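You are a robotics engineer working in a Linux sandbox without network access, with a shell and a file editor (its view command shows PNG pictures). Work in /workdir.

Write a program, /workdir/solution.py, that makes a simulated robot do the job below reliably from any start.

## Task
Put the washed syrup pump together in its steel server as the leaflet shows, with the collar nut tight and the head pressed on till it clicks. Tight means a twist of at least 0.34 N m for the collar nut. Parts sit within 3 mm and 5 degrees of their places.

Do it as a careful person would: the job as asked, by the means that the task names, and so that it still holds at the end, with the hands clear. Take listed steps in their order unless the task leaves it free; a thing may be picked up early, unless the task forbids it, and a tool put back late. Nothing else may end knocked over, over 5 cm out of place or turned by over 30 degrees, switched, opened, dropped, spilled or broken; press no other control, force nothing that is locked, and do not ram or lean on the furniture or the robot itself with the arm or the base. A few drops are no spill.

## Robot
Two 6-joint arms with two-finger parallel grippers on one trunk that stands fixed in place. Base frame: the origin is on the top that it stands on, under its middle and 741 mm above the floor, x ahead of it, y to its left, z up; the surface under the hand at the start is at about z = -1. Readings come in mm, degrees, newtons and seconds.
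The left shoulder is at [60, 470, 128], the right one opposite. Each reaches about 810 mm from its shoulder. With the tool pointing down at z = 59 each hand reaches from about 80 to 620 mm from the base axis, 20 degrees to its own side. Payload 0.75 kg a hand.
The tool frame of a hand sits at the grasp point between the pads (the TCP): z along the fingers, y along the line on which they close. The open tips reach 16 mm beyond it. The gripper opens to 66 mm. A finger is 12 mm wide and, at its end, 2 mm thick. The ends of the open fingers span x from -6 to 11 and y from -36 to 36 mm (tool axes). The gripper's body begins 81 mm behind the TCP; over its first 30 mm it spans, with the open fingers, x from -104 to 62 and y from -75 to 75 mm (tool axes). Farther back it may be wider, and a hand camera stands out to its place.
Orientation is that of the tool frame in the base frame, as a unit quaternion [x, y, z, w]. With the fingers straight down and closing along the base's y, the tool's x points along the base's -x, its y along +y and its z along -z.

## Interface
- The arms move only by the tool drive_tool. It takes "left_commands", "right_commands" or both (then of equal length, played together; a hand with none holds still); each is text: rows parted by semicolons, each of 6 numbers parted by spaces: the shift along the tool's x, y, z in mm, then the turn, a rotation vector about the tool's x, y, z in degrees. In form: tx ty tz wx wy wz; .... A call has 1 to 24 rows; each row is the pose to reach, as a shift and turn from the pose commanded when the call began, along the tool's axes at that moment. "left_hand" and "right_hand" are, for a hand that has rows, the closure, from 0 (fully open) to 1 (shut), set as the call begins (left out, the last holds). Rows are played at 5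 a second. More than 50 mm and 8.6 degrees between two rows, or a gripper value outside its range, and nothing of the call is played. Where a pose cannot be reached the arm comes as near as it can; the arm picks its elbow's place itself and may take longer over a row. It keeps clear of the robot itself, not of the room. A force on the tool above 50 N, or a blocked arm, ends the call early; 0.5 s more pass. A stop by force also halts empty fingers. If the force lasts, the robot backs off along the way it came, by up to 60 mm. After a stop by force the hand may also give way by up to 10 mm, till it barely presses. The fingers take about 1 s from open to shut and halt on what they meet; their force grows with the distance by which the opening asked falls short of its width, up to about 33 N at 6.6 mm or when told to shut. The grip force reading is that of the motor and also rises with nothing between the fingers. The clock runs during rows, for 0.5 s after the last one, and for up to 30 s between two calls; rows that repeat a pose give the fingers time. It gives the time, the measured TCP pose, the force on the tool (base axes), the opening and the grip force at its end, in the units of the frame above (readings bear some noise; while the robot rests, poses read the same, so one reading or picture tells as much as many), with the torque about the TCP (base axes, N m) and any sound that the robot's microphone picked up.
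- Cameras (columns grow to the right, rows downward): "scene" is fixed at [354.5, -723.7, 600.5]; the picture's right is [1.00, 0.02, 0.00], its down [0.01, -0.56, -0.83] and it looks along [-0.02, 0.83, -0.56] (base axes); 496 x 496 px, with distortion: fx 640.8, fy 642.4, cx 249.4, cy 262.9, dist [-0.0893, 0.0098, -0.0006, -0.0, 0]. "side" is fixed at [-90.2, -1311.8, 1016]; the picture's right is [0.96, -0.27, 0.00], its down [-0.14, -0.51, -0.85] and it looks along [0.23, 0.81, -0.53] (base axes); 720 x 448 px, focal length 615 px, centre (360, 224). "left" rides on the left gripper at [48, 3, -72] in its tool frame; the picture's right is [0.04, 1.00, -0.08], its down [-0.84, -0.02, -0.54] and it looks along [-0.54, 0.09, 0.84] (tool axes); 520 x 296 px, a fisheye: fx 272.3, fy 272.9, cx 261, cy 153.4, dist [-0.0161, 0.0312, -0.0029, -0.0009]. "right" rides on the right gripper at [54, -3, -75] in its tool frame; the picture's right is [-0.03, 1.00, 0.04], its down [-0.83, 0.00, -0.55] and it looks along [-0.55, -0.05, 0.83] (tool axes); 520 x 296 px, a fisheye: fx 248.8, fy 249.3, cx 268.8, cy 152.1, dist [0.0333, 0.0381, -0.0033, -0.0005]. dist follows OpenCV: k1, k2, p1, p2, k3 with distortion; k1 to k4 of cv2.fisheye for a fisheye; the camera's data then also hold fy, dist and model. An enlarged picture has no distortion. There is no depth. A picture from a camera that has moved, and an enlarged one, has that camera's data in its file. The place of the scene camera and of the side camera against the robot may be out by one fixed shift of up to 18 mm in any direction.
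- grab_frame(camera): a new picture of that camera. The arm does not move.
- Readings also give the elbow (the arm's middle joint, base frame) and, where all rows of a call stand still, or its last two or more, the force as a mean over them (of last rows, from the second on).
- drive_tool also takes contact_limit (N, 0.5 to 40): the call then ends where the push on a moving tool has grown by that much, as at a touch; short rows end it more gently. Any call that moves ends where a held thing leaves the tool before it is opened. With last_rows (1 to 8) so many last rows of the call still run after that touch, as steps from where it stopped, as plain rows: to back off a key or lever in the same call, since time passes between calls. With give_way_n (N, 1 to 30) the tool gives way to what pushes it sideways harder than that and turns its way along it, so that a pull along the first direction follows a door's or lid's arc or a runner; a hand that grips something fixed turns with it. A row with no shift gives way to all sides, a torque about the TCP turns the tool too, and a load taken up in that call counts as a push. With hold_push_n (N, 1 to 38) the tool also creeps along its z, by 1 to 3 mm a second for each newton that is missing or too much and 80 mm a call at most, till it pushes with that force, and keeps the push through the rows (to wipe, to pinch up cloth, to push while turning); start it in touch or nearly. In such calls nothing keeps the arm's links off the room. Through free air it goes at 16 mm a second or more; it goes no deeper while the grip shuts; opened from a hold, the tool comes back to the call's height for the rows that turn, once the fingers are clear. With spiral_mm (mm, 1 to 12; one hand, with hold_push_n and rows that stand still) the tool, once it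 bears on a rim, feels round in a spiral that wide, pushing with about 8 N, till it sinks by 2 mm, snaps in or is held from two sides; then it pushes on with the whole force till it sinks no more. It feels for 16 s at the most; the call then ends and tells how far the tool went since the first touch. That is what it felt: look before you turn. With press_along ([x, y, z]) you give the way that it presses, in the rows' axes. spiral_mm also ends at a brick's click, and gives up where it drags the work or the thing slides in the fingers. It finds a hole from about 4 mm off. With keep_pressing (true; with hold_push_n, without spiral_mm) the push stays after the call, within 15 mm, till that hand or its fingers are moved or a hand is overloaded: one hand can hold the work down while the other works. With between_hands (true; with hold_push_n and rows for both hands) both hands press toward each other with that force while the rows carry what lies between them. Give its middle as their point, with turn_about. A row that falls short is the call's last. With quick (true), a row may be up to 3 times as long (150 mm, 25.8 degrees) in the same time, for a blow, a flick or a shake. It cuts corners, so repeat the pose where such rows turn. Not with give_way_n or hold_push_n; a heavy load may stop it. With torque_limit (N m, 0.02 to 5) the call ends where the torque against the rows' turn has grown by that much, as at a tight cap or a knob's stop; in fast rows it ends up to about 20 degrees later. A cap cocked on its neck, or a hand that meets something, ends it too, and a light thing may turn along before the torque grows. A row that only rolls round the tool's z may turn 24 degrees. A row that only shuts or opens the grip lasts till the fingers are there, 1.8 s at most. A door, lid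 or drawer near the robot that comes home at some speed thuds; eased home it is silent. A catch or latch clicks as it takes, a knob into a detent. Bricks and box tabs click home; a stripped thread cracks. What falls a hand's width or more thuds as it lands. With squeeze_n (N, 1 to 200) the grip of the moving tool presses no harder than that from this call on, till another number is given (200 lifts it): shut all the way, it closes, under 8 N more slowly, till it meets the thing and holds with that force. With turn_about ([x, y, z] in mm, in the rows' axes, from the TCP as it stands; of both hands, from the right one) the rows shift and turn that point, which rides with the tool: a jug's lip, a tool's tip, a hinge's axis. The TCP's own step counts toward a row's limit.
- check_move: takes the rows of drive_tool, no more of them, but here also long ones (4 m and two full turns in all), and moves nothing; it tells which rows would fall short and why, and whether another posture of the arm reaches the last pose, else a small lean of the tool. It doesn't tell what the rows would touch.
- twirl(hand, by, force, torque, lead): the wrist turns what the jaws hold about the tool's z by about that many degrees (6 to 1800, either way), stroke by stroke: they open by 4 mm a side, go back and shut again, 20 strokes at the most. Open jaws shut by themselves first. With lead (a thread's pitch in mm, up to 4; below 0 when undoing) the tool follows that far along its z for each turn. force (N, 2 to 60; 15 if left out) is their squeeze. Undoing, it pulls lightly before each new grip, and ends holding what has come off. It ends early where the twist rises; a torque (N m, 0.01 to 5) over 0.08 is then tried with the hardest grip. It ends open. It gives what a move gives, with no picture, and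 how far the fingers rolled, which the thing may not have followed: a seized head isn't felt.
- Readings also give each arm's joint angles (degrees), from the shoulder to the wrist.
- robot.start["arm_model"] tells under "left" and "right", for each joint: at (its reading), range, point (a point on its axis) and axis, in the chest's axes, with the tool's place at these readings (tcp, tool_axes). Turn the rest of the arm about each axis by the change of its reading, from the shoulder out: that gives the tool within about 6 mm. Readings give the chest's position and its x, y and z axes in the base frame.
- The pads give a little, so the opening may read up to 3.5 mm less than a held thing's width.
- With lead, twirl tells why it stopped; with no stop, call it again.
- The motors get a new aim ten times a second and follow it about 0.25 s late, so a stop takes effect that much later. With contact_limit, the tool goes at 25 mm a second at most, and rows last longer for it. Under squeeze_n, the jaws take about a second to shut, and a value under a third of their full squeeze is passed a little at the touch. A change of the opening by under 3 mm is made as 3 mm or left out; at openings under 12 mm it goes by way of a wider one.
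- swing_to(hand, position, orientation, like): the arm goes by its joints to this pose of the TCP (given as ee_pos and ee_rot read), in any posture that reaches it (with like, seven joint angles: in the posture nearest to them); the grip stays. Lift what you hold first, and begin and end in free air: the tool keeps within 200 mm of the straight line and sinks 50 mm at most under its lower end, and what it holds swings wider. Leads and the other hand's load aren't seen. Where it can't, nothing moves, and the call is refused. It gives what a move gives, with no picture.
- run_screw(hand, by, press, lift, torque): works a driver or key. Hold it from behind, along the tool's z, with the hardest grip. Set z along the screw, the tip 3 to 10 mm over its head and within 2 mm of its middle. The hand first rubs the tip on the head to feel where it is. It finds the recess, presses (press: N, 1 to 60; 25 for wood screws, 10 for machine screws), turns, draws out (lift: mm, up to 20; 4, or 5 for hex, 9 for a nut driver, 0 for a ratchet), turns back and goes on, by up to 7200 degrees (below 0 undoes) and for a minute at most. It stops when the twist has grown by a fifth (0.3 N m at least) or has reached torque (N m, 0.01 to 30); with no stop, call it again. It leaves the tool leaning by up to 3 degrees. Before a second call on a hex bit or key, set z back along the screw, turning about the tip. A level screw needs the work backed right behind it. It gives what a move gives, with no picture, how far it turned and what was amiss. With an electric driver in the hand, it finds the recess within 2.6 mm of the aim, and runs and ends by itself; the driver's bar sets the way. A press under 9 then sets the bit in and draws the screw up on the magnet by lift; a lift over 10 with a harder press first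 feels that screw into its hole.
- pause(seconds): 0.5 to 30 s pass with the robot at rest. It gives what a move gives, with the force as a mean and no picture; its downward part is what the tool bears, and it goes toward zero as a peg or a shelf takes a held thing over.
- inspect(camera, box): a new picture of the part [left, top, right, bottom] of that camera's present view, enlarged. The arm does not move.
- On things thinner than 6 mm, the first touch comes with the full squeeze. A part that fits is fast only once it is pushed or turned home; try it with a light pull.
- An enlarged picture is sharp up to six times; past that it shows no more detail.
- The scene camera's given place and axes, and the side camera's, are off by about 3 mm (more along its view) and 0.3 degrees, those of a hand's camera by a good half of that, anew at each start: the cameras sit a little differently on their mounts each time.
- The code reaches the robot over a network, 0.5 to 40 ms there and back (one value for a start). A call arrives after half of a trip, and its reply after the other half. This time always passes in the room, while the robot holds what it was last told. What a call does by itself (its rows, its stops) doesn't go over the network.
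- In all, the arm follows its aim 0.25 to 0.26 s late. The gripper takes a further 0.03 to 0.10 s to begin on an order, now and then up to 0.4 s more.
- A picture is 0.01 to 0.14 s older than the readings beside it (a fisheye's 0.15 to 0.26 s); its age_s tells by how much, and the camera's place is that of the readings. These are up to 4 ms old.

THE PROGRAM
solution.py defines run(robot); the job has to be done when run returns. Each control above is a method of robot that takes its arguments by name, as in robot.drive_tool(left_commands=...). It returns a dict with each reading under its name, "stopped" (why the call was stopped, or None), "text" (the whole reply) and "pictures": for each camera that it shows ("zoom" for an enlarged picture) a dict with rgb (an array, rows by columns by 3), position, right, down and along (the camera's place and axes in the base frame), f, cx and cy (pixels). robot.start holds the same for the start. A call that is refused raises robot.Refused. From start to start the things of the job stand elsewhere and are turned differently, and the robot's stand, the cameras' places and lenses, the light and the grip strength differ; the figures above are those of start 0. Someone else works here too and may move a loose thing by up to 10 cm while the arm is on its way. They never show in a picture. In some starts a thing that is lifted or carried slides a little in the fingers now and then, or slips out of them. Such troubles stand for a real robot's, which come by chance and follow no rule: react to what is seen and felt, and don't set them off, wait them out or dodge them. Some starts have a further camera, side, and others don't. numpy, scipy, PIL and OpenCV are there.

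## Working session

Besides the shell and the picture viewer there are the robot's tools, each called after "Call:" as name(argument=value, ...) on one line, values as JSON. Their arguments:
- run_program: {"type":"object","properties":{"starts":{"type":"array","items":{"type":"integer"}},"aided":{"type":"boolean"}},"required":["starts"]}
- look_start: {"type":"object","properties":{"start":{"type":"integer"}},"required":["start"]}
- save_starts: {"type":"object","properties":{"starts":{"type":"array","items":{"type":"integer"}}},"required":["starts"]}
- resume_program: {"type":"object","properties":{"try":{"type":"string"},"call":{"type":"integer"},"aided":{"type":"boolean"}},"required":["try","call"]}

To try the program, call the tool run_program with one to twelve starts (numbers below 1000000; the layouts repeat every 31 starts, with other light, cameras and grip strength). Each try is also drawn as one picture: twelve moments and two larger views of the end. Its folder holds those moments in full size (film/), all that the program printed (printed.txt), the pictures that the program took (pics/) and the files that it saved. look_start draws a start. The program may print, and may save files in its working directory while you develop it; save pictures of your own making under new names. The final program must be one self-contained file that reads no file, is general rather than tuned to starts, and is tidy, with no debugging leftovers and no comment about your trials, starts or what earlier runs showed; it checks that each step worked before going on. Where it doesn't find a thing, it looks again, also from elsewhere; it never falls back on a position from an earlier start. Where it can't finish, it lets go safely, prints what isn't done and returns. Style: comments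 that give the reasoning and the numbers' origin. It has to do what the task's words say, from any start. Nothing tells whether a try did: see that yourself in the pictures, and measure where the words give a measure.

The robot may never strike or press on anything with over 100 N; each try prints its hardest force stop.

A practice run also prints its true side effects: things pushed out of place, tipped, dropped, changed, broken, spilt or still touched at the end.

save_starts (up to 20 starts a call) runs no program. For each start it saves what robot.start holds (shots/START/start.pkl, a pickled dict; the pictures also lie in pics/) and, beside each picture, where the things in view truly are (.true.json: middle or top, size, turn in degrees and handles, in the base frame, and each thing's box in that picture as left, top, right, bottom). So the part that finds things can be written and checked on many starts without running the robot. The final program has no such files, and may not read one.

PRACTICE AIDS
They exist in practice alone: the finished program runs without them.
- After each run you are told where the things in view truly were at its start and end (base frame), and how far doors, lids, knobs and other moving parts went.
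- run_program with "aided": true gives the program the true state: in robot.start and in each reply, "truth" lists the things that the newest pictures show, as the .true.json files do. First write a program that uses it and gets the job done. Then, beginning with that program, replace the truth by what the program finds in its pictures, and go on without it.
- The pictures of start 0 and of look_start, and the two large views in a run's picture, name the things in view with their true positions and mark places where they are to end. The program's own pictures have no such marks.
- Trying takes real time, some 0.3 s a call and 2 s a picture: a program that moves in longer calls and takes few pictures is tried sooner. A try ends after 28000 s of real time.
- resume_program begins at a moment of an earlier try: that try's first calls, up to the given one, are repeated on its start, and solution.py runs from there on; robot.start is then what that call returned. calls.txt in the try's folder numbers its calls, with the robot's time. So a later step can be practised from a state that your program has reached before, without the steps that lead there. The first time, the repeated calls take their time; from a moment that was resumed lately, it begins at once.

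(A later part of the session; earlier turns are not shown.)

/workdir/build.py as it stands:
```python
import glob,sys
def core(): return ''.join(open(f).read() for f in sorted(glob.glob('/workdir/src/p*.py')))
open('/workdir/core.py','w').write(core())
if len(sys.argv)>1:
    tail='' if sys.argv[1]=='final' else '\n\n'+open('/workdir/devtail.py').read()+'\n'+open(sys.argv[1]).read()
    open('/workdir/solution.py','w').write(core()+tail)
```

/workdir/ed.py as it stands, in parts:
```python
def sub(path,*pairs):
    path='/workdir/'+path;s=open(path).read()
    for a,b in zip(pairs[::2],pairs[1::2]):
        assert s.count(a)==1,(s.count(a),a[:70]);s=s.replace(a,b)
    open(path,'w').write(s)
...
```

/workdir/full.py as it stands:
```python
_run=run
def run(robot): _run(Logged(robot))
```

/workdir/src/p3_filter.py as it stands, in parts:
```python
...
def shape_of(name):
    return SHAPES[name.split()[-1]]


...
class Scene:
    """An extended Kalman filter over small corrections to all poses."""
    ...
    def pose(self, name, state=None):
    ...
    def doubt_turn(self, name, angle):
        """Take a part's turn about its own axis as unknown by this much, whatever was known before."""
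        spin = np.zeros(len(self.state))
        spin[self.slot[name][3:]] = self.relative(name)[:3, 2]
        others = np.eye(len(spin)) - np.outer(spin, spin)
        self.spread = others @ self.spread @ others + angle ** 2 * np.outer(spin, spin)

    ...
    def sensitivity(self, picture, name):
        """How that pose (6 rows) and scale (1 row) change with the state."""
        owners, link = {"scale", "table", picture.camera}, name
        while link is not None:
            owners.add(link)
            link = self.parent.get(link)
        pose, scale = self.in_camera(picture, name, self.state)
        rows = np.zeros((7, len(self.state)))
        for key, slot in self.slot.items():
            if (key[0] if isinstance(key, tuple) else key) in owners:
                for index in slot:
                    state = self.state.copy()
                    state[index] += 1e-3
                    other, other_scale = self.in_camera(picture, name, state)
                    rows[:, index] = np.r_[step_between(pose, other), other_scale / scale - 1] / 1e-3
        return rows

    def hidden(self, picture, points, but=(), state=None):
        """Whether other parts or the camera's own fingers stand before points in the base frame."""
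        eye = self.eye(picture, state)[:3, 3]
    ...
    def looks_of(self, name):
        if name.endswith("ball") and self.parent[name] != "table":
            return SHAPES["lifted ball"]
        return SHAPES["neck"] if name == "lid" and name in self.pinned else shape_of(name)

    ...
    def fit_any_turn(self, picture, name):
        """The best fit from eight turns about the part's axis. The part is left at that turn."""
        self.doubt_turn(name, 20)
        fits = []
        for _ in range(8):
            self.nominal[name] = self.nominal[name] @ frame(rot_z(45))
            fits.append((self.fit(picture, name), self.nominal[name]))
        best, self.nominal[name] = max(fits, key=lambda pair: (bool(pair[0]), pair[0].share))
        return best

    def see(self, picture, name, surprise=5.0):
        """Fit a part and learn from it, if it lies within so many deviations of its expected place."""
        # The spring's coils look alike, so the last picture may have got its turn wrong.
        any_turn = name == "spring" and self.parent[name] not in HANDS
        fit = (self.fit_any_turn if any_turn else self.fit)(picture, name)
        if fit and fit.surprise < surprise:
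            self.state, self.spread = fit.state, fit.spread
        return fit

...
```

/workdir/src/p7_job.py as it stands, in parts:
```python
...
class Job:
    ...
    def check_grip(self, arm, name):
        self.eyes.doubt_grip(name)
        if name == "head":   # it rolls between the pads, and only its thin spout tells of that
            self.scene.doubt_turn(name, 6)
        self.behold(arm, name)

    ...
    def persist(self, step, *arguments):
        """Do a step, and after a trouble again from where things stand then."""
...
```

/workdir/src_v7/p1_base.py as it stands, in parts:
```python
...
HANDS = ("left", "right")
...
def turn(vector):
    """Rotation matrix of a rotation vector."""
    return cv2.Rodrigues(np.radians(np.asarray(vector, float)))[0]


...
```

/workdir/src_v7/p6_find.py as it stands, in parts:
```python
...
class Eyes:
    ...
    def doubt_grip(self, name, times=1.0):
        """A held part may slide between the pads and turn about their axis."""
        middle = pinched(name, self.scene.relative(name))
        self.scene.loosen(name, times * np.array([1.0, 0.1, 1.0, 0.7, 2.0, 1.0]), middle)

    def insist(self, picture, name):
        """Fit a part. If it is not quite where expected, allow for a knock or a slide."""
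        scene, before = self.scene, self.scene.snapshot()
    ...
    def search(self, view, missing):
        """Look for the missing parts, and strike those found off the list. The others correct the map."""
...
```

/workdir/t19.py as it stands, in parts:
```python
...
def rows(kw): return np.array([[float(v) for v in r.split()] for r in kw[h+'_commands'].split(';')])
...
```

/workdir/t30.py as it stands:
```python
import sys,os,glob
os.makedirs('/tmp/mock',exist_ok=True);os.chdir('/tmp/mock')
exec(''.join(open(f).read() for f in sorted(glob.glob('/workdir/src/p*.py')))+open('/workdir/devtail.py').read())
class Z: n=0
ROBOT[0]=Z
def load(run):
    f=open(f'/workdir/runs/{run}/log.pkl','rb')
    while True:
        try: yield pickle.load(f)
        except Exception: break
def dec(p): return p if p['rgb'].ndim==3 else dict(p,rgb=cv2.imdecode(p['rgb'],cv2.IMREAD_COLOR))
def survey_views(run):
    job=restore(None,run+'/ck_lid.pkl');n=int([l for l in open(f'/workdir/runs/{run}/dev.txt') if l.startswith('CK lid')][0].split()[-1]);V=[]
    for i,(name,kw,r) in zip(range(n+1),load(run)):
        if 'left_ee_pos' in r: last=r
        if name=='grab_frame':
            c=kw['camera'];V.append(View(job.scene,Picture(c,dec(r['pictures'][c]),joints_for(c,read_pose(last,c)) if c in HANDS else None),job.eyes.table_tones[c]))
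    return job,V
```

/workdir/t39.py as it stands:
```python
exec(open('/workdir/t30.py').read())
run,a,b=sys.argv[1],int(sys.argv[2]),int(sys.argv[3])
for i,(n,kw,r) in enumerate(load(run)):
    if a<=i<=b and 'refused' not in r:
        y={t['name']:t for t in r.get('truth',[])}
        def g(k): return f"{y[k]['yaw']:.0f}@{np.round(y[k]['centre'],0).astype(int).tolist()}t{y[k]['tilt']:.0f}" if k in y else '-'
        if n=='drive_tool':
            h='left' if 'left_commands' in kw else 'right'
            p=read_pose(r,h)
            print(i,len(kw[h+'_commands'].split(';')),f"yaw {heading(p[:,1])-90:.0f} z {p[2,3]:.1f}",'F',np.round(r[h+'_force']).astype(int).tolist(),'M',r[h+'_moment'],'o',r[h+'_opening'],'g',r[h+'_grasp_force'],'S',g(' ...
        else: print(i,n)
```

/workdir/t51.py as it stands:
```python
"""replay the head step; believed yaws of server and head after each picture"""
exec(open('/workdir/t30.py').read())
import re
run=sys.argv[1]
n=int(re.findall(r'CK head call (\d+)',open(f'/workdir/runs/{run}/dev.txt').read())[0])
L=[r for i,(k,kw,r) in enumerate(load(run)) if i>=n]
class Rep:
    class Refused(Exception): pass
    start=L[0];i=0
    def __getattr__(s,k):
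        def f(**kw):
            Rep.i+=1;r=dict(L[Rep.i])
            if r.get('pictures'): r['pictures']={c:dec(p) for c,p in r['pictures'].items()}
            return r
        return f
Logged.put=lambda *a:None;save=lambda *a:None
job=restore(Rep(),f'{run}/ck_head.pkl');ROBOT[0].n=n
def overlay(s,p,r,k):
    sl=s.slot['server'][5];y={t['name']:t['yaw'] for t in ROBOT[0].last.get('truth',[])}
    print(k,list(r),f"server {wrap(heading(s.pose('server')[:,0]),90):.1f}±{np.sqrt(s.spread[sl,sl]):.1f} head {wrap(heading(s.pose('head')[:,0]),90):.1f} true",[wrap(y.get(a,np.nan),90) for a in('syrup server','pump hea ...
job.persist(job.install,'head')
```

```bash
cd /workdir; python3 t39.py 043_start138 640 668 | grep -v -E "inspect|grab" | sed 's/.*S /S /' | uniq -c | cut -c1-100; python3 mont.py 3 520 runs/043_start138/v0658.jpg runs/043_start138/v0662.jpg runs/043_start138/v0837.jpg; sed -n '/^SHAPES/,/^}/p' src/p2_shapes.py
```

```text
     21 S - L - N -  
      5 S 79@[411, 58, 44]t0 L -12 N -141@[411, 58, 114]t0  
SHAPES = {
    "server": Shape(
        squares=[(60.6, 97.8), (48.3, 97.8), (47.0, 96.1)], lines=SERVER_CORNERS,
        boxes=[(47.0, 60.6, 0, 96.1), (48.3, 60.6, 90, 97.8)], period=90),
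    "closed": Shape(   # the server under its lid, for finding it again
        squares=[(60.6, 97.8), (57.6, 100.6)], lines=SERVER_CORNERS, boxes=[(0, 60.6, 0, 97.8)], period=90),
    "lid": Shape(squares=[(57.6, 10.0)], boxes=[(15, 57.6, 7, 10.0), (15, 46.3, 0, 8)], period=90, **NECK),
    "neck": Shape(**NECK),   # of the seated lid, whose edge cannot be told from the server's rim in glare
    "cylinder": Shape(
        rings=[(21.5, 99.8), (15.6, 99.8), (14.1, 98.4), (21.5, 91.2), (17.65, 0)],
        rods=[wall(17.65, 1, 90), wall(21.5, 91.2, 99.8)],
        tubes=[(14.1, 17.65, 0, 95), (14.1, 21.5, 91.2, 98.4), (15.6, 21.5, 95, 99.8)]),
    "ball": Ball(6.35, on_table=True), "lifted ball": Ball(6.35, on_table=False),
    "spring": Coil(11.25, 0.95, 43.0, turns=7, flat=0.65),
    "plunger": Shape(
        rings=[(8.3, 101.5), (7.3, 101.5), (13.8, 11.9), (13.75, 0.5), (13.8, 4.7), (13.8, 7.2)],
        rods=[wall(8.9, 13, 57), wall(8.9, 57, 100.5), wall(13.8, 1, 11.9)],
        tubes=[(7.3, 8.9, 10, 100.6), (7.3, 8.3, 90, 101.5), (0, 13.8, 0, 11.9)]),
    "nut": Shape(
        rings=[(27.2, 22.4), (9.4, 22.4), (27.25, 0)], rods=[wall(27.5, 0, 22.4)],
        tubes=[(9.4, 27.2, 0, 22.4)]),
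    "ring": Shape(
        rings=[(14.6, 13.6), (10.3, 13.6), (9.3, 12.65), (14.6, 0)], rods=[wall(14.6, 0, 13.6)],
        tubes=[(9.3, 14.6, 0, 12.65), (10.3, 14.6, 9, 13.6)]),
    # The spout points along the head's x.
    "head": Shape(
        rings=[(18.55, 29.3), (22.5, 25.4), (22.5, 17.5), (15.65, 0)],
        rods=[wall(22.5, 17.5, 25.4), wall(15.65, 0, 14), ((23, 0, 20.5), (56, 0, 20.5), 4.85),
              ((62.8, 0, 16), (66.9, 0, 7), 4.85)],
        tubes=[(0, 15.65, 0, 18), (0, 22.5, 17.5, 25.4), (0, 18.55, 20, 29.3)], period=360),
}
```

View /workdir/m.png

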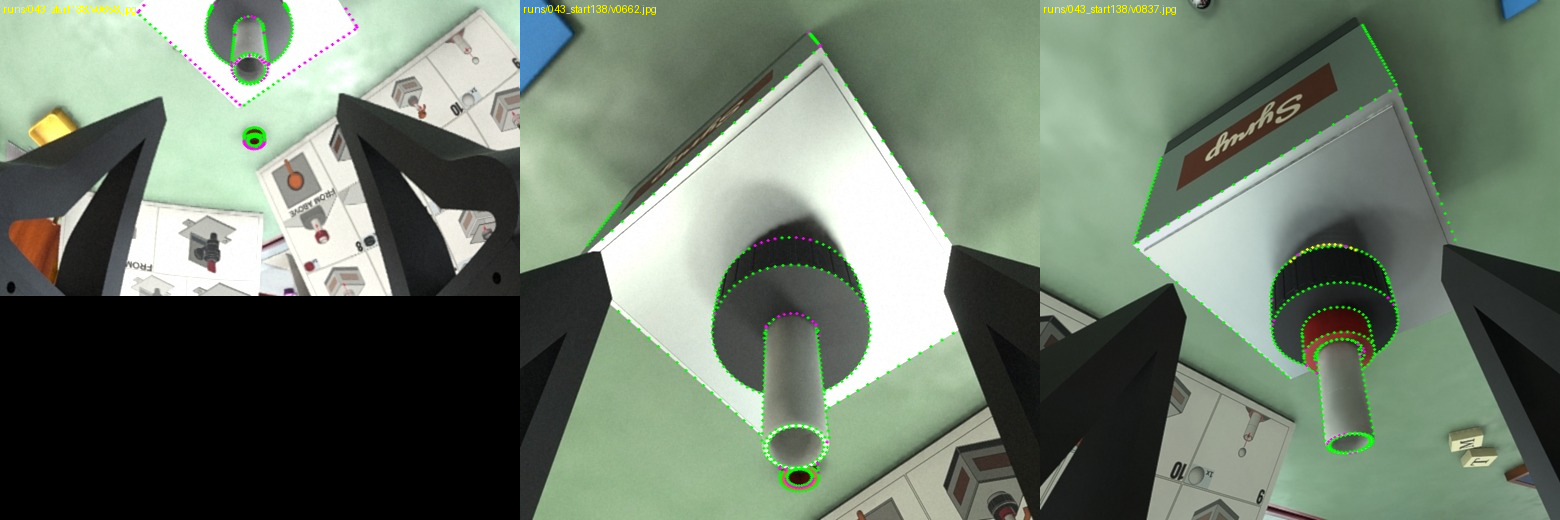

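```bash
cd /workdir && grep -n "period" src/*.py | cut -c1-170 && python3 - <<'E'
from ed import *
sub('src/p3_filter.py','''other_scale / scale - 1] / 1e-3
        return rows
''','''other_scale / scale - 1] / 1e-3
        if name not in HANDS and not shape_of(name).period:   # nor does it tell of the server's turn
            rows[3:6] -= np.outer(pose[:3, 2], pose[:3, 2] @ rows[3:6])
        return rows
''','# nor does it tell of the server\'s turn','# a round part tells nothing of the server\'s turn')
sub('src/p7_job.py','''        if name == "head":   # it rolls between the pads, and only its thin spout tells of that
            self.scene.doubt_turn(name, 6)
''','')
sub('src/p6_find.py','''0.7, 2.0, 1.0]), middle)
''','''0.7, 2.0, 1.0]), middle)
        if name == "head":   # it may also roll between them, which only its thin spout shows
            self.scene.doubt_turn(name, 6)
''')
E
cat > t52.sh <<'E'
for r in "$@"; do (python3 t51.py $r 2>/dev/null | python3 -c "
import sys,re
o=[]
for l in sys.stdin:
    m=re.search(r'server (\S+)±\S+ head (\S+) true \[(\S+), (\S+)\]',l)
    if m:
        a=[float(x) for x in m.groups()];w=lambda x:(x+45)%90-45
        o.append('%.1f/%.1f'%(w(a[0]-a[2]),w(a[1]-a[3])))
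print('$r'[-3:],*o)") & done; wait
E
nproc; bash t52.sh $(ls runs | grep ^043); bash t52.sh 041_start94 041_start95 041_start101 041_start102 041_start104 041_start105 041_start65 041_start67
```

```text
src/p1_base.py:108:def wrap(angle, period=360):
src/p1_base.py:109:    return (angle + period / 2) % period - period / 2
src/p2_shapes.py:21:    def __init__(self, rings=(), squares=(), lines=(), rods=(), tubes=(), boxes=(), period=0):
src/p2_shapes.py:24:        self.period = period   # the turn about z that leaves its looks unchanged; 0: any
src/p2_shapes.py:138:        super().__init__(tubes=[(radius - wire, radius + wire, 0, height)], period=360)
src/p2_shapes.py:161:        boxes=[(47.0, 60.6, 0, 96.1), (48.3, 60.6, 90, 97.8)], period=90),
src/p2_shapes.py:163:        squares=[(60.6, 97.8), (57.6, 100.6)], lines=SERVER_CORNERS, boxes=[(0, 60.6, 0, 97.8)], period=90),
src/p2_shapes.py:164:    "lid": Shape(squares=[(57.6, 10.0)], boxes=[(15, 57.6, 7, 10.0), (15, 46.3, 0, 8)], period=90, **NECK),
src/p2_shapes.py:187:        tubes=[(0, 15.65, 0, 18), (0, 22.5, 17.5, 25.4), (0, 18.55, 20, 29.3)], period=360),
src/p3_filter.py:133:        if not shape_of(name).period:   # a round part's turn about its axis cannot be seen
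src/p6_find.py:106:        yaws = range(0, shape.period, 5) if shape.period and name in PLAIN_PARTS else [0]
2
128 0.3/0.0 0.3/0.0 0.3/0.0 0.3/0.1 0.3/-0.3 0.3/-0.3 -0.1/-0.3 2.5/-0.4
131 0.0/0.1 0.0/0.1 0.0/-0.4 0.0/0.3 0.0/0.3 -8.3/-0.2 -7.1/0.4
138 nan/nan nan/nan nan/nan nan/nan nan/nan nan/nan nan/nan nan/nan
137 -1.3/0.2 -1.3/0.2 -1.3/1.4 -1.3/-4.2 -1.3/-4.0 -4.2/-4.0 -4.2/-0.3 -4.2/-0.4 -4.2/-0.5 -4.2/-1.0
142 0.7/0.2 0.7/0.2 0.7/0.2 0.7/0.4 0.6/0.4 1.9/0.4 1.9/-0.2
134 -0.8/-0.6 -0.8/-0.6 -0.8/-0.8 -0.8/-0.8 -0.8/-0.8 -0.8/-0.8 -0.8/-0.4 -0.7/-0.4 -0.8/-0.7 -0.8/-0.5 -0.7/-0.4 -0.7/-0.8 -0.7/-0.7 -0.7/-0.7 -0.5/-0.9
124 -0.5/0.2 -0.5/0.2 -0.5/0.6 -0.5/0.3 -1.9/0.3 -0.9/0.3 -0.8/0.3 -0.5/0.2 -0.4/0.9 -0.4/-0.1 -0.4/-0.1 -0.5/-0.1 -0.3/-0.7
141 -0.7/-0.5 -0.7/-0.5 -0.7/-0.4 -0.7/-0.3 -0.7/-0.6 -1.0/-0.7 -0.9/-0.6 -0.9/-0.9 -0.9/-0.8 -0.9/-0.8 -0.9/-0.9 -0.9/-0.9 -0.9/-0.9 -0.9/-0.1 -1.5/-0.1
139 -0.6/-0.5 -0.6/-0.5 -0.6/-0.5 -0.6/0.1 -0.5/0.2 -0.5/0.3 -0.5/0.3 -0.5/-0.6 -0.5/0.3 -0.5/0.2 -0.5/-0.4 -0.5/-0.4 -0.5/-0.4 -0.5/1.0 -0.5/0.7
t94
104
102
t67
t65
t95
105
101
```

```bash
cd /workdir && cat > t53.py <<'E'
src=open('/workdir/t51.py').read().replace("job.persist(job.install,'head')","")
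exec(src)
_s=Scene.see
def see2(s,p,n,**k):
    sl=s.slot['server'][5];a=s.state[sl];sd=np.sqrt(np.diag(s.spread)+1e-12);c=s.spread[sl]/sd/sd[sl]
    names={int(i):(k2,j) for k2,v in s.slot.items() for j,i in enumerate(v)}
    col=s.sensitivity(p,n)[:,sl];ev=np.linalg.eigvalsh(s.spread).min()
    f=_s(s,p,n,**k)
    print('   ',n,f'{a:.2f}->{s.state[sl]:.2f} sd {sd[sl]:.1f} sur {f.surprise:.1f}',np.round(col,3),'mineig %.1e'%ev,[(names[i],round(c[i],2)) for i in np.argsort(-abs(c))[1:4]]);return f
Scene.see=see2
job.persist(job.install,'head')
E
python3 t53.py 043_start131 2>&1 | sed -n 7,24p | cut -c1-260
```

```text
    head -2.96->-2.96 sd 0.3 sur 0.4 [0. 0. 0. 0. 0. 0. 0.] mineig -3.1e-17 [(('scene', 5), np.float64(0.76)), ((('right', 'joints'), 0), np.float64(0.33)), ((('left', 'joints'), 0), np.float64(0.31))]
810 ['head'] server 7.0±0.3 head -19.4 true [7.0, -19.0] [-0.78  0.18 -0.27  3.83  0.52  2.67]
    head -2.96->-2.96 sd 1.5 sur 2.3 [0. 0. 0. 0. 0. 0. 0.] mineig -3.8e-16 [(('scene', 5), np.float64(0.14)), ((('right', 'joints'), 0), np.float64(0.06)), ((('left', 'joints'), 0), np.float64(0.06))]
814 ['head'] server 7.0±1.5 head 14.3 true [7.0, 14.0] [-0.78  0.18 -0.27  3.83  0.52  2.67]
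    head -2.96->-2.96 sd 1.5 sur 1.0 [0. 0. 0. 0. 0. 0. 0.] mineig -6.0e-16 [(('scene', 5), np.float64(0.14)), ((('right', 'joints'), 0), np.float64(0.06)), ((('left', 'joints'), 0), np.float64(0.06))]
    plunger -2.96->-2.99 sd 1.5 sur 1.7 [ 0.  0.  0.  0. -0. -0.  0.] mineig -5.1e-16 [(('scene', 5), np.float64(0.14)), ((('right', 'joints'), 0), np.float64(0.06)), ((('left', 'joints'), 0), np.float64(0.06))]
    plunger -2.96->-2.97 sd 6.2 sur 1.5 [ 0.  0.  0.  0. -0. -0.  0.] mineig -4.1e-16 [(('scene', 5), np.float64(0.03)), ((('right', 'joints'), 0), np.float64(0.01)), ((('left', 'joints'), 0), np.float64(0.01))]
815 ['head', 'plunger'] server 7.0±6.2 head 14.3 true [7.0, 14.0] [-0.78  0.18 -0.27  3.83  0.52  2.67]
    head -2.97->-2.97 sd 6.2 sur 0.4 [0. 0. 0. 0. 0. 0. 0.] mineig -4.3e-17 [(('scene', 5), np.float64(0.03)), ((('right', 'joints'), 0), np.float64(0.01)), ((('left', 'joints'), 0), np.float64(0.01))]
    plunger -2.97->-11.31 sd 6.2 sur 4.3 [-0.    0.01  0.01 -0.02 -0.   -0.01  0.  ] mineig -5.4e-17 [(('scene', 5), np.float64(0.03)), ((('right', 'joints'), 0), np.float64(0.01)), ((('left', 'joints'), 0), np.float64(0.01))]
    ring -11.31->-11.27 sd 4.4 sur 1.1 [ 0.  0.  0.  0. -0. -0.  0.] mineig -8.2e-17 [(('plunger', 4), np.float64(0.17)), ((('right', 'local'), 4), np.float64(0.13)), (('plunger', 0), np.float64(-0.13))]
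816 ['head', 'plunger', 'ring'] server -1.3±4.4 head 13.8 true [7.0, 14.0] [-0.85  0.18 -0.27  3.83  0.52  2.68]
    head -11.27->-11.27 sd 4.4 sur 0.2 [0. 0. 0. 0. 0. 0. 0.] mineig -2.7e-17 [(('plunger', 4), np.float64(0.19)), ((('right', 'local'), 5), np.float64(0.12)), (('plunger', 0), np.float64(-0.11))]
    ring -11.27->-11.46 sd 4.4 sur 0.9 [-0. -0. -0. -0.  0.  0.  0.] mineig -2.0e-17 [(('plunger', 4), np.float64(0.19)), ((('right', 'local'), 5), np.float64(0.12)), (('plunger', 0), np.float64(-0.11))]
    plunger -11.46->-10.05 sd 4.4 sur 1.5 [-0.01  0.    0.01 -0.01 -0.01 -0.02  0.  ] mineig -3.1e-17 [(('plunger', 4), np.float64(0.18)), ((('right', 'local'), 5), np.float64(0.13)), (('plunger', 0), np.float64(-0.1))]
819 ['head', 'ring', 'plunger'] server -0.1±4.1 head 15.4 true [7.0, 15.0] [-0.85  0.18 -0.27  3.83  0.52  2.67]
#819 head TROUBLE the head has shifted
Traceback (most recent call last):
```

```bash
cd /workdir && python3 - <<'E'
from ed import *
sub('src/p3_filter.py','''        if name not in HANDS and not shape_of(name).period:   # a round part tells nothing of the server's turn
            rows[3:6] -= np.outer(pose[:3, 2], pose[:3, 2] @ rows[3:6])
''','''        if name not in HANDS and not self.looks_of(name).period:   # a round part tells nothing of the server's turn
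            rows[:, self.slot["server"][5]] = 0
''')
E
sed -i 's/^def overlay(s,p,r,k):/_ov=overlay\ndef overlay(s,p,r,k):\n    _ov(s,p,r,k)/' t51.py; rm -f /tmp/mock/v*.jpg /tmp/mock/dev.txt; python3 t51.py 043_start137 2>&1 | head -10 | cut -c1-100; grep hea: /tmp/mock/dev.txt | head; grep hea: runs/043_start137/dev.txt | tail -14; python3 mont.py 3 520 $(ls /tmp/mock/v*.jpg | sed -n '3p;4p;7p')
```

```text
747 ['head'] server -42.3±2.0 head -6.8 true [-41.0, -7.0] [-0.64 -0.39  0.03  2.13 -0.12  6.06]
749 ['head'] server -42.3±2.0 head -6.8 true [-41.0, -7.0] [-0.64 -0.37  0.02  2.13 -0.12  6.05]
757 ['head'] server -42.3±2.0 head -5.6 true [-41.0, -7.0] [-0.64 -0.37  0.02  2.13 -0.12  6.05]
761 ['head'] server -42.3±2.5 head 41.8 true [-41.0, -44.0] [-0.64 -0.37  0.02  2.13 -0.12  6.05]
762 ['head', 'plunger'] server -42.3±6.5 head 42.0 true [-41.0, -44.0] [-0.64 -0.37  0.02  2.14 -0.1
763 ['head', 'plunger'] server -42.3±6.5 head 41.7 true [-41.0, -44.0] [-0.66 -0.37  0.02  2.14 -0.1
767 ['head', 'plunger'] server -42.3±6.5 head -42.4 true [-41.0, -42.0] [-0.67 -0.37  0.02  2.14 -0.
776 ['head', 'plunger'] server -42.3±6.5 head -42.5 true [-41.0, -42.0] [-0.67 -0.37  0.02  2.14 -0.
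785 ['head', 'plunger'] server -42.3±6.5 head -42.7 true [-41.0, -42.0] [-0.67 -0.37  0.02  2.14 -0.
794 ['head', 'plunger'] server -42.3±6.5 head -43.1 true [-41.0, -42.0] [-0.67 -0.37  0.02  2.14 -0.
  #747 l hea:94/168/1.8
  #749 l hea:92/165/0.6
  #757 l hea:84/142/0.8
  #761 l hea:88/141/0.9
  #762 l hea:84/141/1.4 plu:70/66/2.0
  #763 l hea:83/141/0.6 plu:77/84/4.2
  #767 l hea:90/141/0.8 plu:92/25/1.8
  #776 l hea:87/141/0.2 plu:83/23/0.5
  #785 l hea:86/142/0.3 plu:79/24/0.4
  #794 l hea:83/143/0.2 plu:83/23/0.8
  #749 l hea:92/165/0.6
  #757 l hea:84/142/0.8
  #761 l hea:89/141/1.7
  #762 l hea:83/141/0.7 plu:72/67/1.3
  #763 l hea:89/141/0.7 plu:89/85/0.7
  #767 l hea:89/142/0.7 plu:92/26/0.8
  #776 l hea:87/141/0.3 plu:79/24/0.3
  #785 l hea:86/141/0.3 plu:79/24/0.3
  #794 l hea:85/142/0.4 plu:92/24/0.7
  #807 l hea:81/143/0.4 plu:82/22/1.4
  #814 l hea:85/141/0.3
  #815 l hea:87/143/0.9
  #820 l hea:88/90/0.3
  #821 l hea:93/131/1.8
```

View /workdir/m.png

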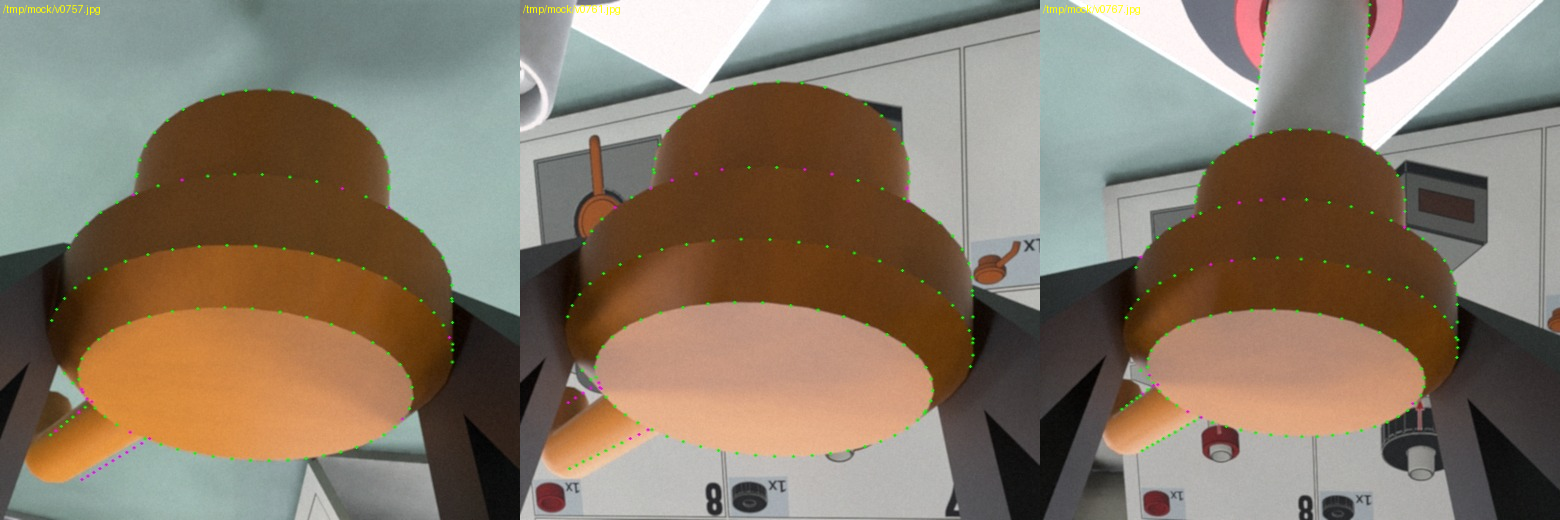

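```bash
cd /workdir && python3 - <<'E'
from ed import *
sub('src/p6_find.py','''        if name == "head":   # it may also roll between them, which only its thin spout shows
            self.scene.doubt_turn(name, 6)
''','')
sub('src/p7_job.py','''        if name == "head":
            self.scene.doubt_turn(name, 8)
''','')
sub('src/p3_filter.py','''        """The best fit from eight turns about the part's axis. The part is left at that turn."""
''','''        """The best fit from eight turns, since the spring's coils look alike. It is left at that turn."""
''',
'''    def see(self, picture, name, surprise=5.0):
''','''    def fit_rolled(self, picture, name):
        """The head may roll between the pads. Only the spout shows that, with a tenth of the samples,
        and glare on it can fake some degrees. So a new turn has to fit clearly better."""
        kept, spread = self.fit(picture, name), self.spread
        self.doubt_turn(name, 8)
        rolled, self.spread = self.fit(picture, name), spread
        return rolled if rolled.share > kept.share + 0.04 else kept

    def see(self, picture, name, surprise=5.0):
''',
'''        # The spring's coils look alike, so the last picture may have got its turn wrong.
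        any_turn = name == "spring" and self.parent[name] not in HANDS
        fit = (self.fit_any_turn if any_turn else self.fit)(picture, name)
''','''        if name == "spring" and self.parent[name] not in HANDS:
            fit = self.fit_any_turn(picture, name)
        elif name == "head" and self.parent[name] != "table":
            fit = self.fit_rolled(picture, name)
        else:
            fit = self.fit(picture, name)
''')
E
bash t52.sh $(ls runs | grep ^043 | grep -v 138)
```

```text
128 0.3/0.0 0.3/0.0 0.3/0.0 0.3/0.1 0.3/-0.3 0.3/-0.3 0.3/-0.3 0.3/-0.4
131 0.0/0.1 0.0/0.1 0.0/-0.4 0.0/0.3 0.0/0.3 0.0/0.2 0.0/0.6 0.0/-0.5
137 -1.3/0.2 -1.3/0.2 -1.3/-0.5 -1.3/-0.4 -1.3/-0.4 -1.3/-0.5 -1.3/-0.3 -1.3/-0.4 -1.3/-0.5 -1.3/-0.9
124 -0.5/0.2 -0.5/0.2 -0.5/0.6 -0.5/0.3 -0.5/0.3 -0.5/0.3 -0.5/0.6 -0.5/0.6 -0.5/0.9 -0.5/-0.3 -0.5/-0.4 -0.5/-0.3 -0.6/-0.7
134 -0.8/-0.6 -0.8/-0.6 -0.8/-0.8 -0.8/-0.8 -0.8/-0.8 -0.8/-0.8 -0.8/-0.5 -0.8/-0.4 -0.8/-0.7 -0.8/-0.5 -0.8/-0.7 -0.8/-0.8 -0.8/-0.7 -0.8/-0.7 -0.8/-0.9
141 -0.7/-0.5 -0.7/-0.5 -0.7/-0.4 -0.7/-0.3 -0.7/-0.6 -1.0/-0.7 -0.9/-0.6 -0.9/-0.9 -0.9/-0.8 -0.9/-0.8 -0.9/-0.9 -0.9/-0.9 -0.9/-0.9 -0.9/-0.1 -0.8/0.0
142 0.7/0.2 0.7/0.2 0.7/0.2 0.7/0.4 0.6/0.4 0.5/0.4 0.5/-0.2 0.5/-0.2 0.5/0.2 0.5/0.0 0.5/-0.1 0.5/-0.2 0.0/-0.2
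139 -0.6/-0.5 -0.6/-0.5 -0.6/-0.5 -0.6/0.1 -0.5/0.2 -0.5/0.2 -0.5/0.2 -0.5/-0.6 -0.5/0.3 -0.5/0.1 -0.5/-0.4 -0.5/-0.4 -0.5/-0.4 -0.4/0.9 -0.6/0.6
```

```bash
cd /workdir && sed -n '/def wall_grip/,/def stroke/p' src/p5_plan.py | head -90; grep -h "server_shift" runs/*/dev.txt | grep -v None
```

```text
    def wall_grip(self, shift):
        """The best way to drag the empty server: cost, hand, tool axes and the middle of the wall to hold.

        The leading wall is best, since the server then trails straight behind it.
        """
        pose, ways = self.scene.pose("server"), []
        for hand, side, flip, lean in itertools.product(HANDS, range(0, 360, 90), (90, -90), self.LEANS):
            middle, axes = rot_z(side) @ (53.8, 0, 0), pointing_down(heading(pose[:, 0]) + side + flip, lean)
            place = self.scene.points("server", middle)
            cost = sum(self.pick_cost(hand, "server", self.tool_at("server", place + way, axes)) for way in (0, shift))
            cost += (lean / 25) ** 2 - 0.5 * unit(place - pose[:3, 3]) @ unit(shift)
            ways.append((cost, hand, axes, middle))
        return min(ways, key=lambda way: way[0])

    def server_shift(self):
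        """How to shift the empty server if it shuts a part in, or None."""
        scene, place = self.scene, self.scene.pose("server")[:3, 3]
        near = [name for name in scene.parent if norm(scene.pose(name)[:3, 3] - place) < 260]
        now = self.rehearse(near, 0)
        shut_in = [name for name in now if now[name] == 10 and self.rehearse([name], 1000 * UP)[name] < 10]
        if not shut_in:
            return None
        skin = np.vstack([scene.points("server", SHAPES["server"].skin) + z * UP for z in (5, 20)])
        least, shifts = min(12, self.distance(skin, ["server"]).min() - 1), [(sum(now.values()), None)]
        for shift in np.vstack([circle(radius, 0, 12) for radius in (30, 60, 90)]):
            if all(self.distance(skin + share * shift, ["server"]).min() > least for share in np.linspace(0.1, 1, 10)):
                # From 520 mm on, the nearer hand has to lean to reach the pump.
                far = max(0, min(norm((place + shift - SHOULDER[hand])[:2]) for hand in HANDS) - 520)
                cost = self.wall_grip(shift)[0] / 4 + (far / 50) ** 2 + norm(shift) / 150
                if cost < 10 and min(self.rehearse(shut_in, shift).values()) < 10:
                    shifts.append((cost + sum(self.rehearse(near, shift).values()), shift))
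        return min(shifts, key=lambda pair: pair[0])[1]

    def place_yaw(self, hand, name, lean, twist):
        """The best yaw of the tool at the seat, with its cost. Twist is the part's yaw less the tool's."""
        server = self.scene.pose("server")
        outward = heading(server[:3, 3] - SHOULDER[hand])
        if name in SQUARED:
            yaws = outward + wrap(heading(server[:, 0]) - twist - outward + np.arange(0, 360, 90))
        else:
            yaws = self.yaws(hand, server[:3, 3])
        return min((self.place_cost(hand, name, yaw, lean) + ((yaw - outward) / 100) ** 2, yaw) for yaw in yaws)

    def direct(self, name):
        """The best way for one hand to take a part and seat it, or None."""
        best, known = (np.inf, None), {}
        for cost, hand, *way in self.grips(name):
            if cost > best[0]:
                break
            hold = tuple(np.rint(lean_and_twist(self.hold_on(name, *way))) * (1, name in SQUARED))
            if (hand, hold) not in known:
                known[hand, hold] = self.place_yaw(hand, name, *hold)[0]
            best = min(best, (cost + known[hand, hold], (hand, *way)), key=lambda pair: pair[0])
        return best[1]

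    def free_spots(self, name):
        """Places on the table with room for a part, those handiest for both arms first. With each
        come the points round it where something stands."""
        grid, shape = table_grid((40, -520), (660, 520), 4, self.scene.table), shape_of(name)
        gaps = np.min([self.distance(grid.reshape(-1, 3) + height * UP, (name,)) for height in (5, 20)], axis=0)
        free = gaps.reshape(grid.shape[:2]) > 3
        room = 4 * cv2.distanceTransform(np.uint8(free), cv2.DIST_L2, 5)
        spots, spare = grid[::4, ::4].reshape(-1, 3), room[::4, ::4].ravel() - shape.girth
        farthest = np.max([norm((spots - SHOULDER[hand])[:, :2], axis=1) for hand in HANDS], axis=0)
        cost = np.maximum(farthest, 520) / 40 + 40 / np.maximum(spare, 1) + np.maximum(200 - spots[:, 0], 0) / 60
        usable = (spare > 7) & (spots[:, 0] > 125)
        for spot in spots[usable][np.argsort(cost[usable])]:
            yield spot, grid[~free][norm(grid[~free] - spot, axis=1) < max(shape.radius, shape.height / 2) + 20]

    def stand_for(self, hand, name, held):
        """Where on the table to put a part that is held so, to be seated from there; or None.

        A toppled part that this grip cannot stand up is laid where a better grip can be had.
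        """
        scene, lean = self.scene, lean_and_twist(held)[0]

        def rated(spot, around, yaw, lying):
            rest = toppled(name, scene.scale, np.sign(lean)) if lying else np.eye(4)
            stand = frame(rot_z(yaw), (*spot[:2], 0)) @ rest
            pose = shifted(holder(held, stand), scene.table * UP)
            gap = shape_of(name).distance(apply(inverse(pose @ held), around + 10 * UP)).min(initial=20)
            if gap < 7:
                return np.inf, stand
            outward = heading(spot - SHOULDER[hand])
            askew = wrap(heading(-stand[:, 2]) - outward) / 50 if lying else (yaw - outward) / 150
            return self.pick_cost(hand, name, pose) + 10 / gap + askew ** 2, stand

        before = scene.snapshot()
        try:
            for lying in (False, True) if name in TOPPLED and abs(lean) > 45 else (False,):
#52 server_shift [-15.   -25.98   0.  ] cpu40
#52 server_shift [ 0. 90.  0.] cpu39
#108 server_shift [-15.    25.98   0.  ] cpu40
#157 server_shift [-15.    25.98   0.  ] cpu41
#52 server_shift [ 0. 90.  0.] cpu61
#59 server_shift [ 0. 60.  0.] cpu204
#51 server_shift [ 0. 60.  0.] cpu80
```

```bash
cd /workdir && awk 'length>120' src/*.py; timeout 500 python3 mock.py 043_start124 && python3 build.py full.py && rm -rf src_v7 && cp -r src src_v7 && rm -rf runs/037_start45 runs/037_start78 runs/037_start81 runs/040_start69
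```

```text
DONE calls 531 cpu 77 z 88.0 off [0. 0.] tilt 0.0 yaw -0.0
043_start124 bad 0 t 77 relays ['lid', 'spr'] ['right [  0. 148. -32.]']
```

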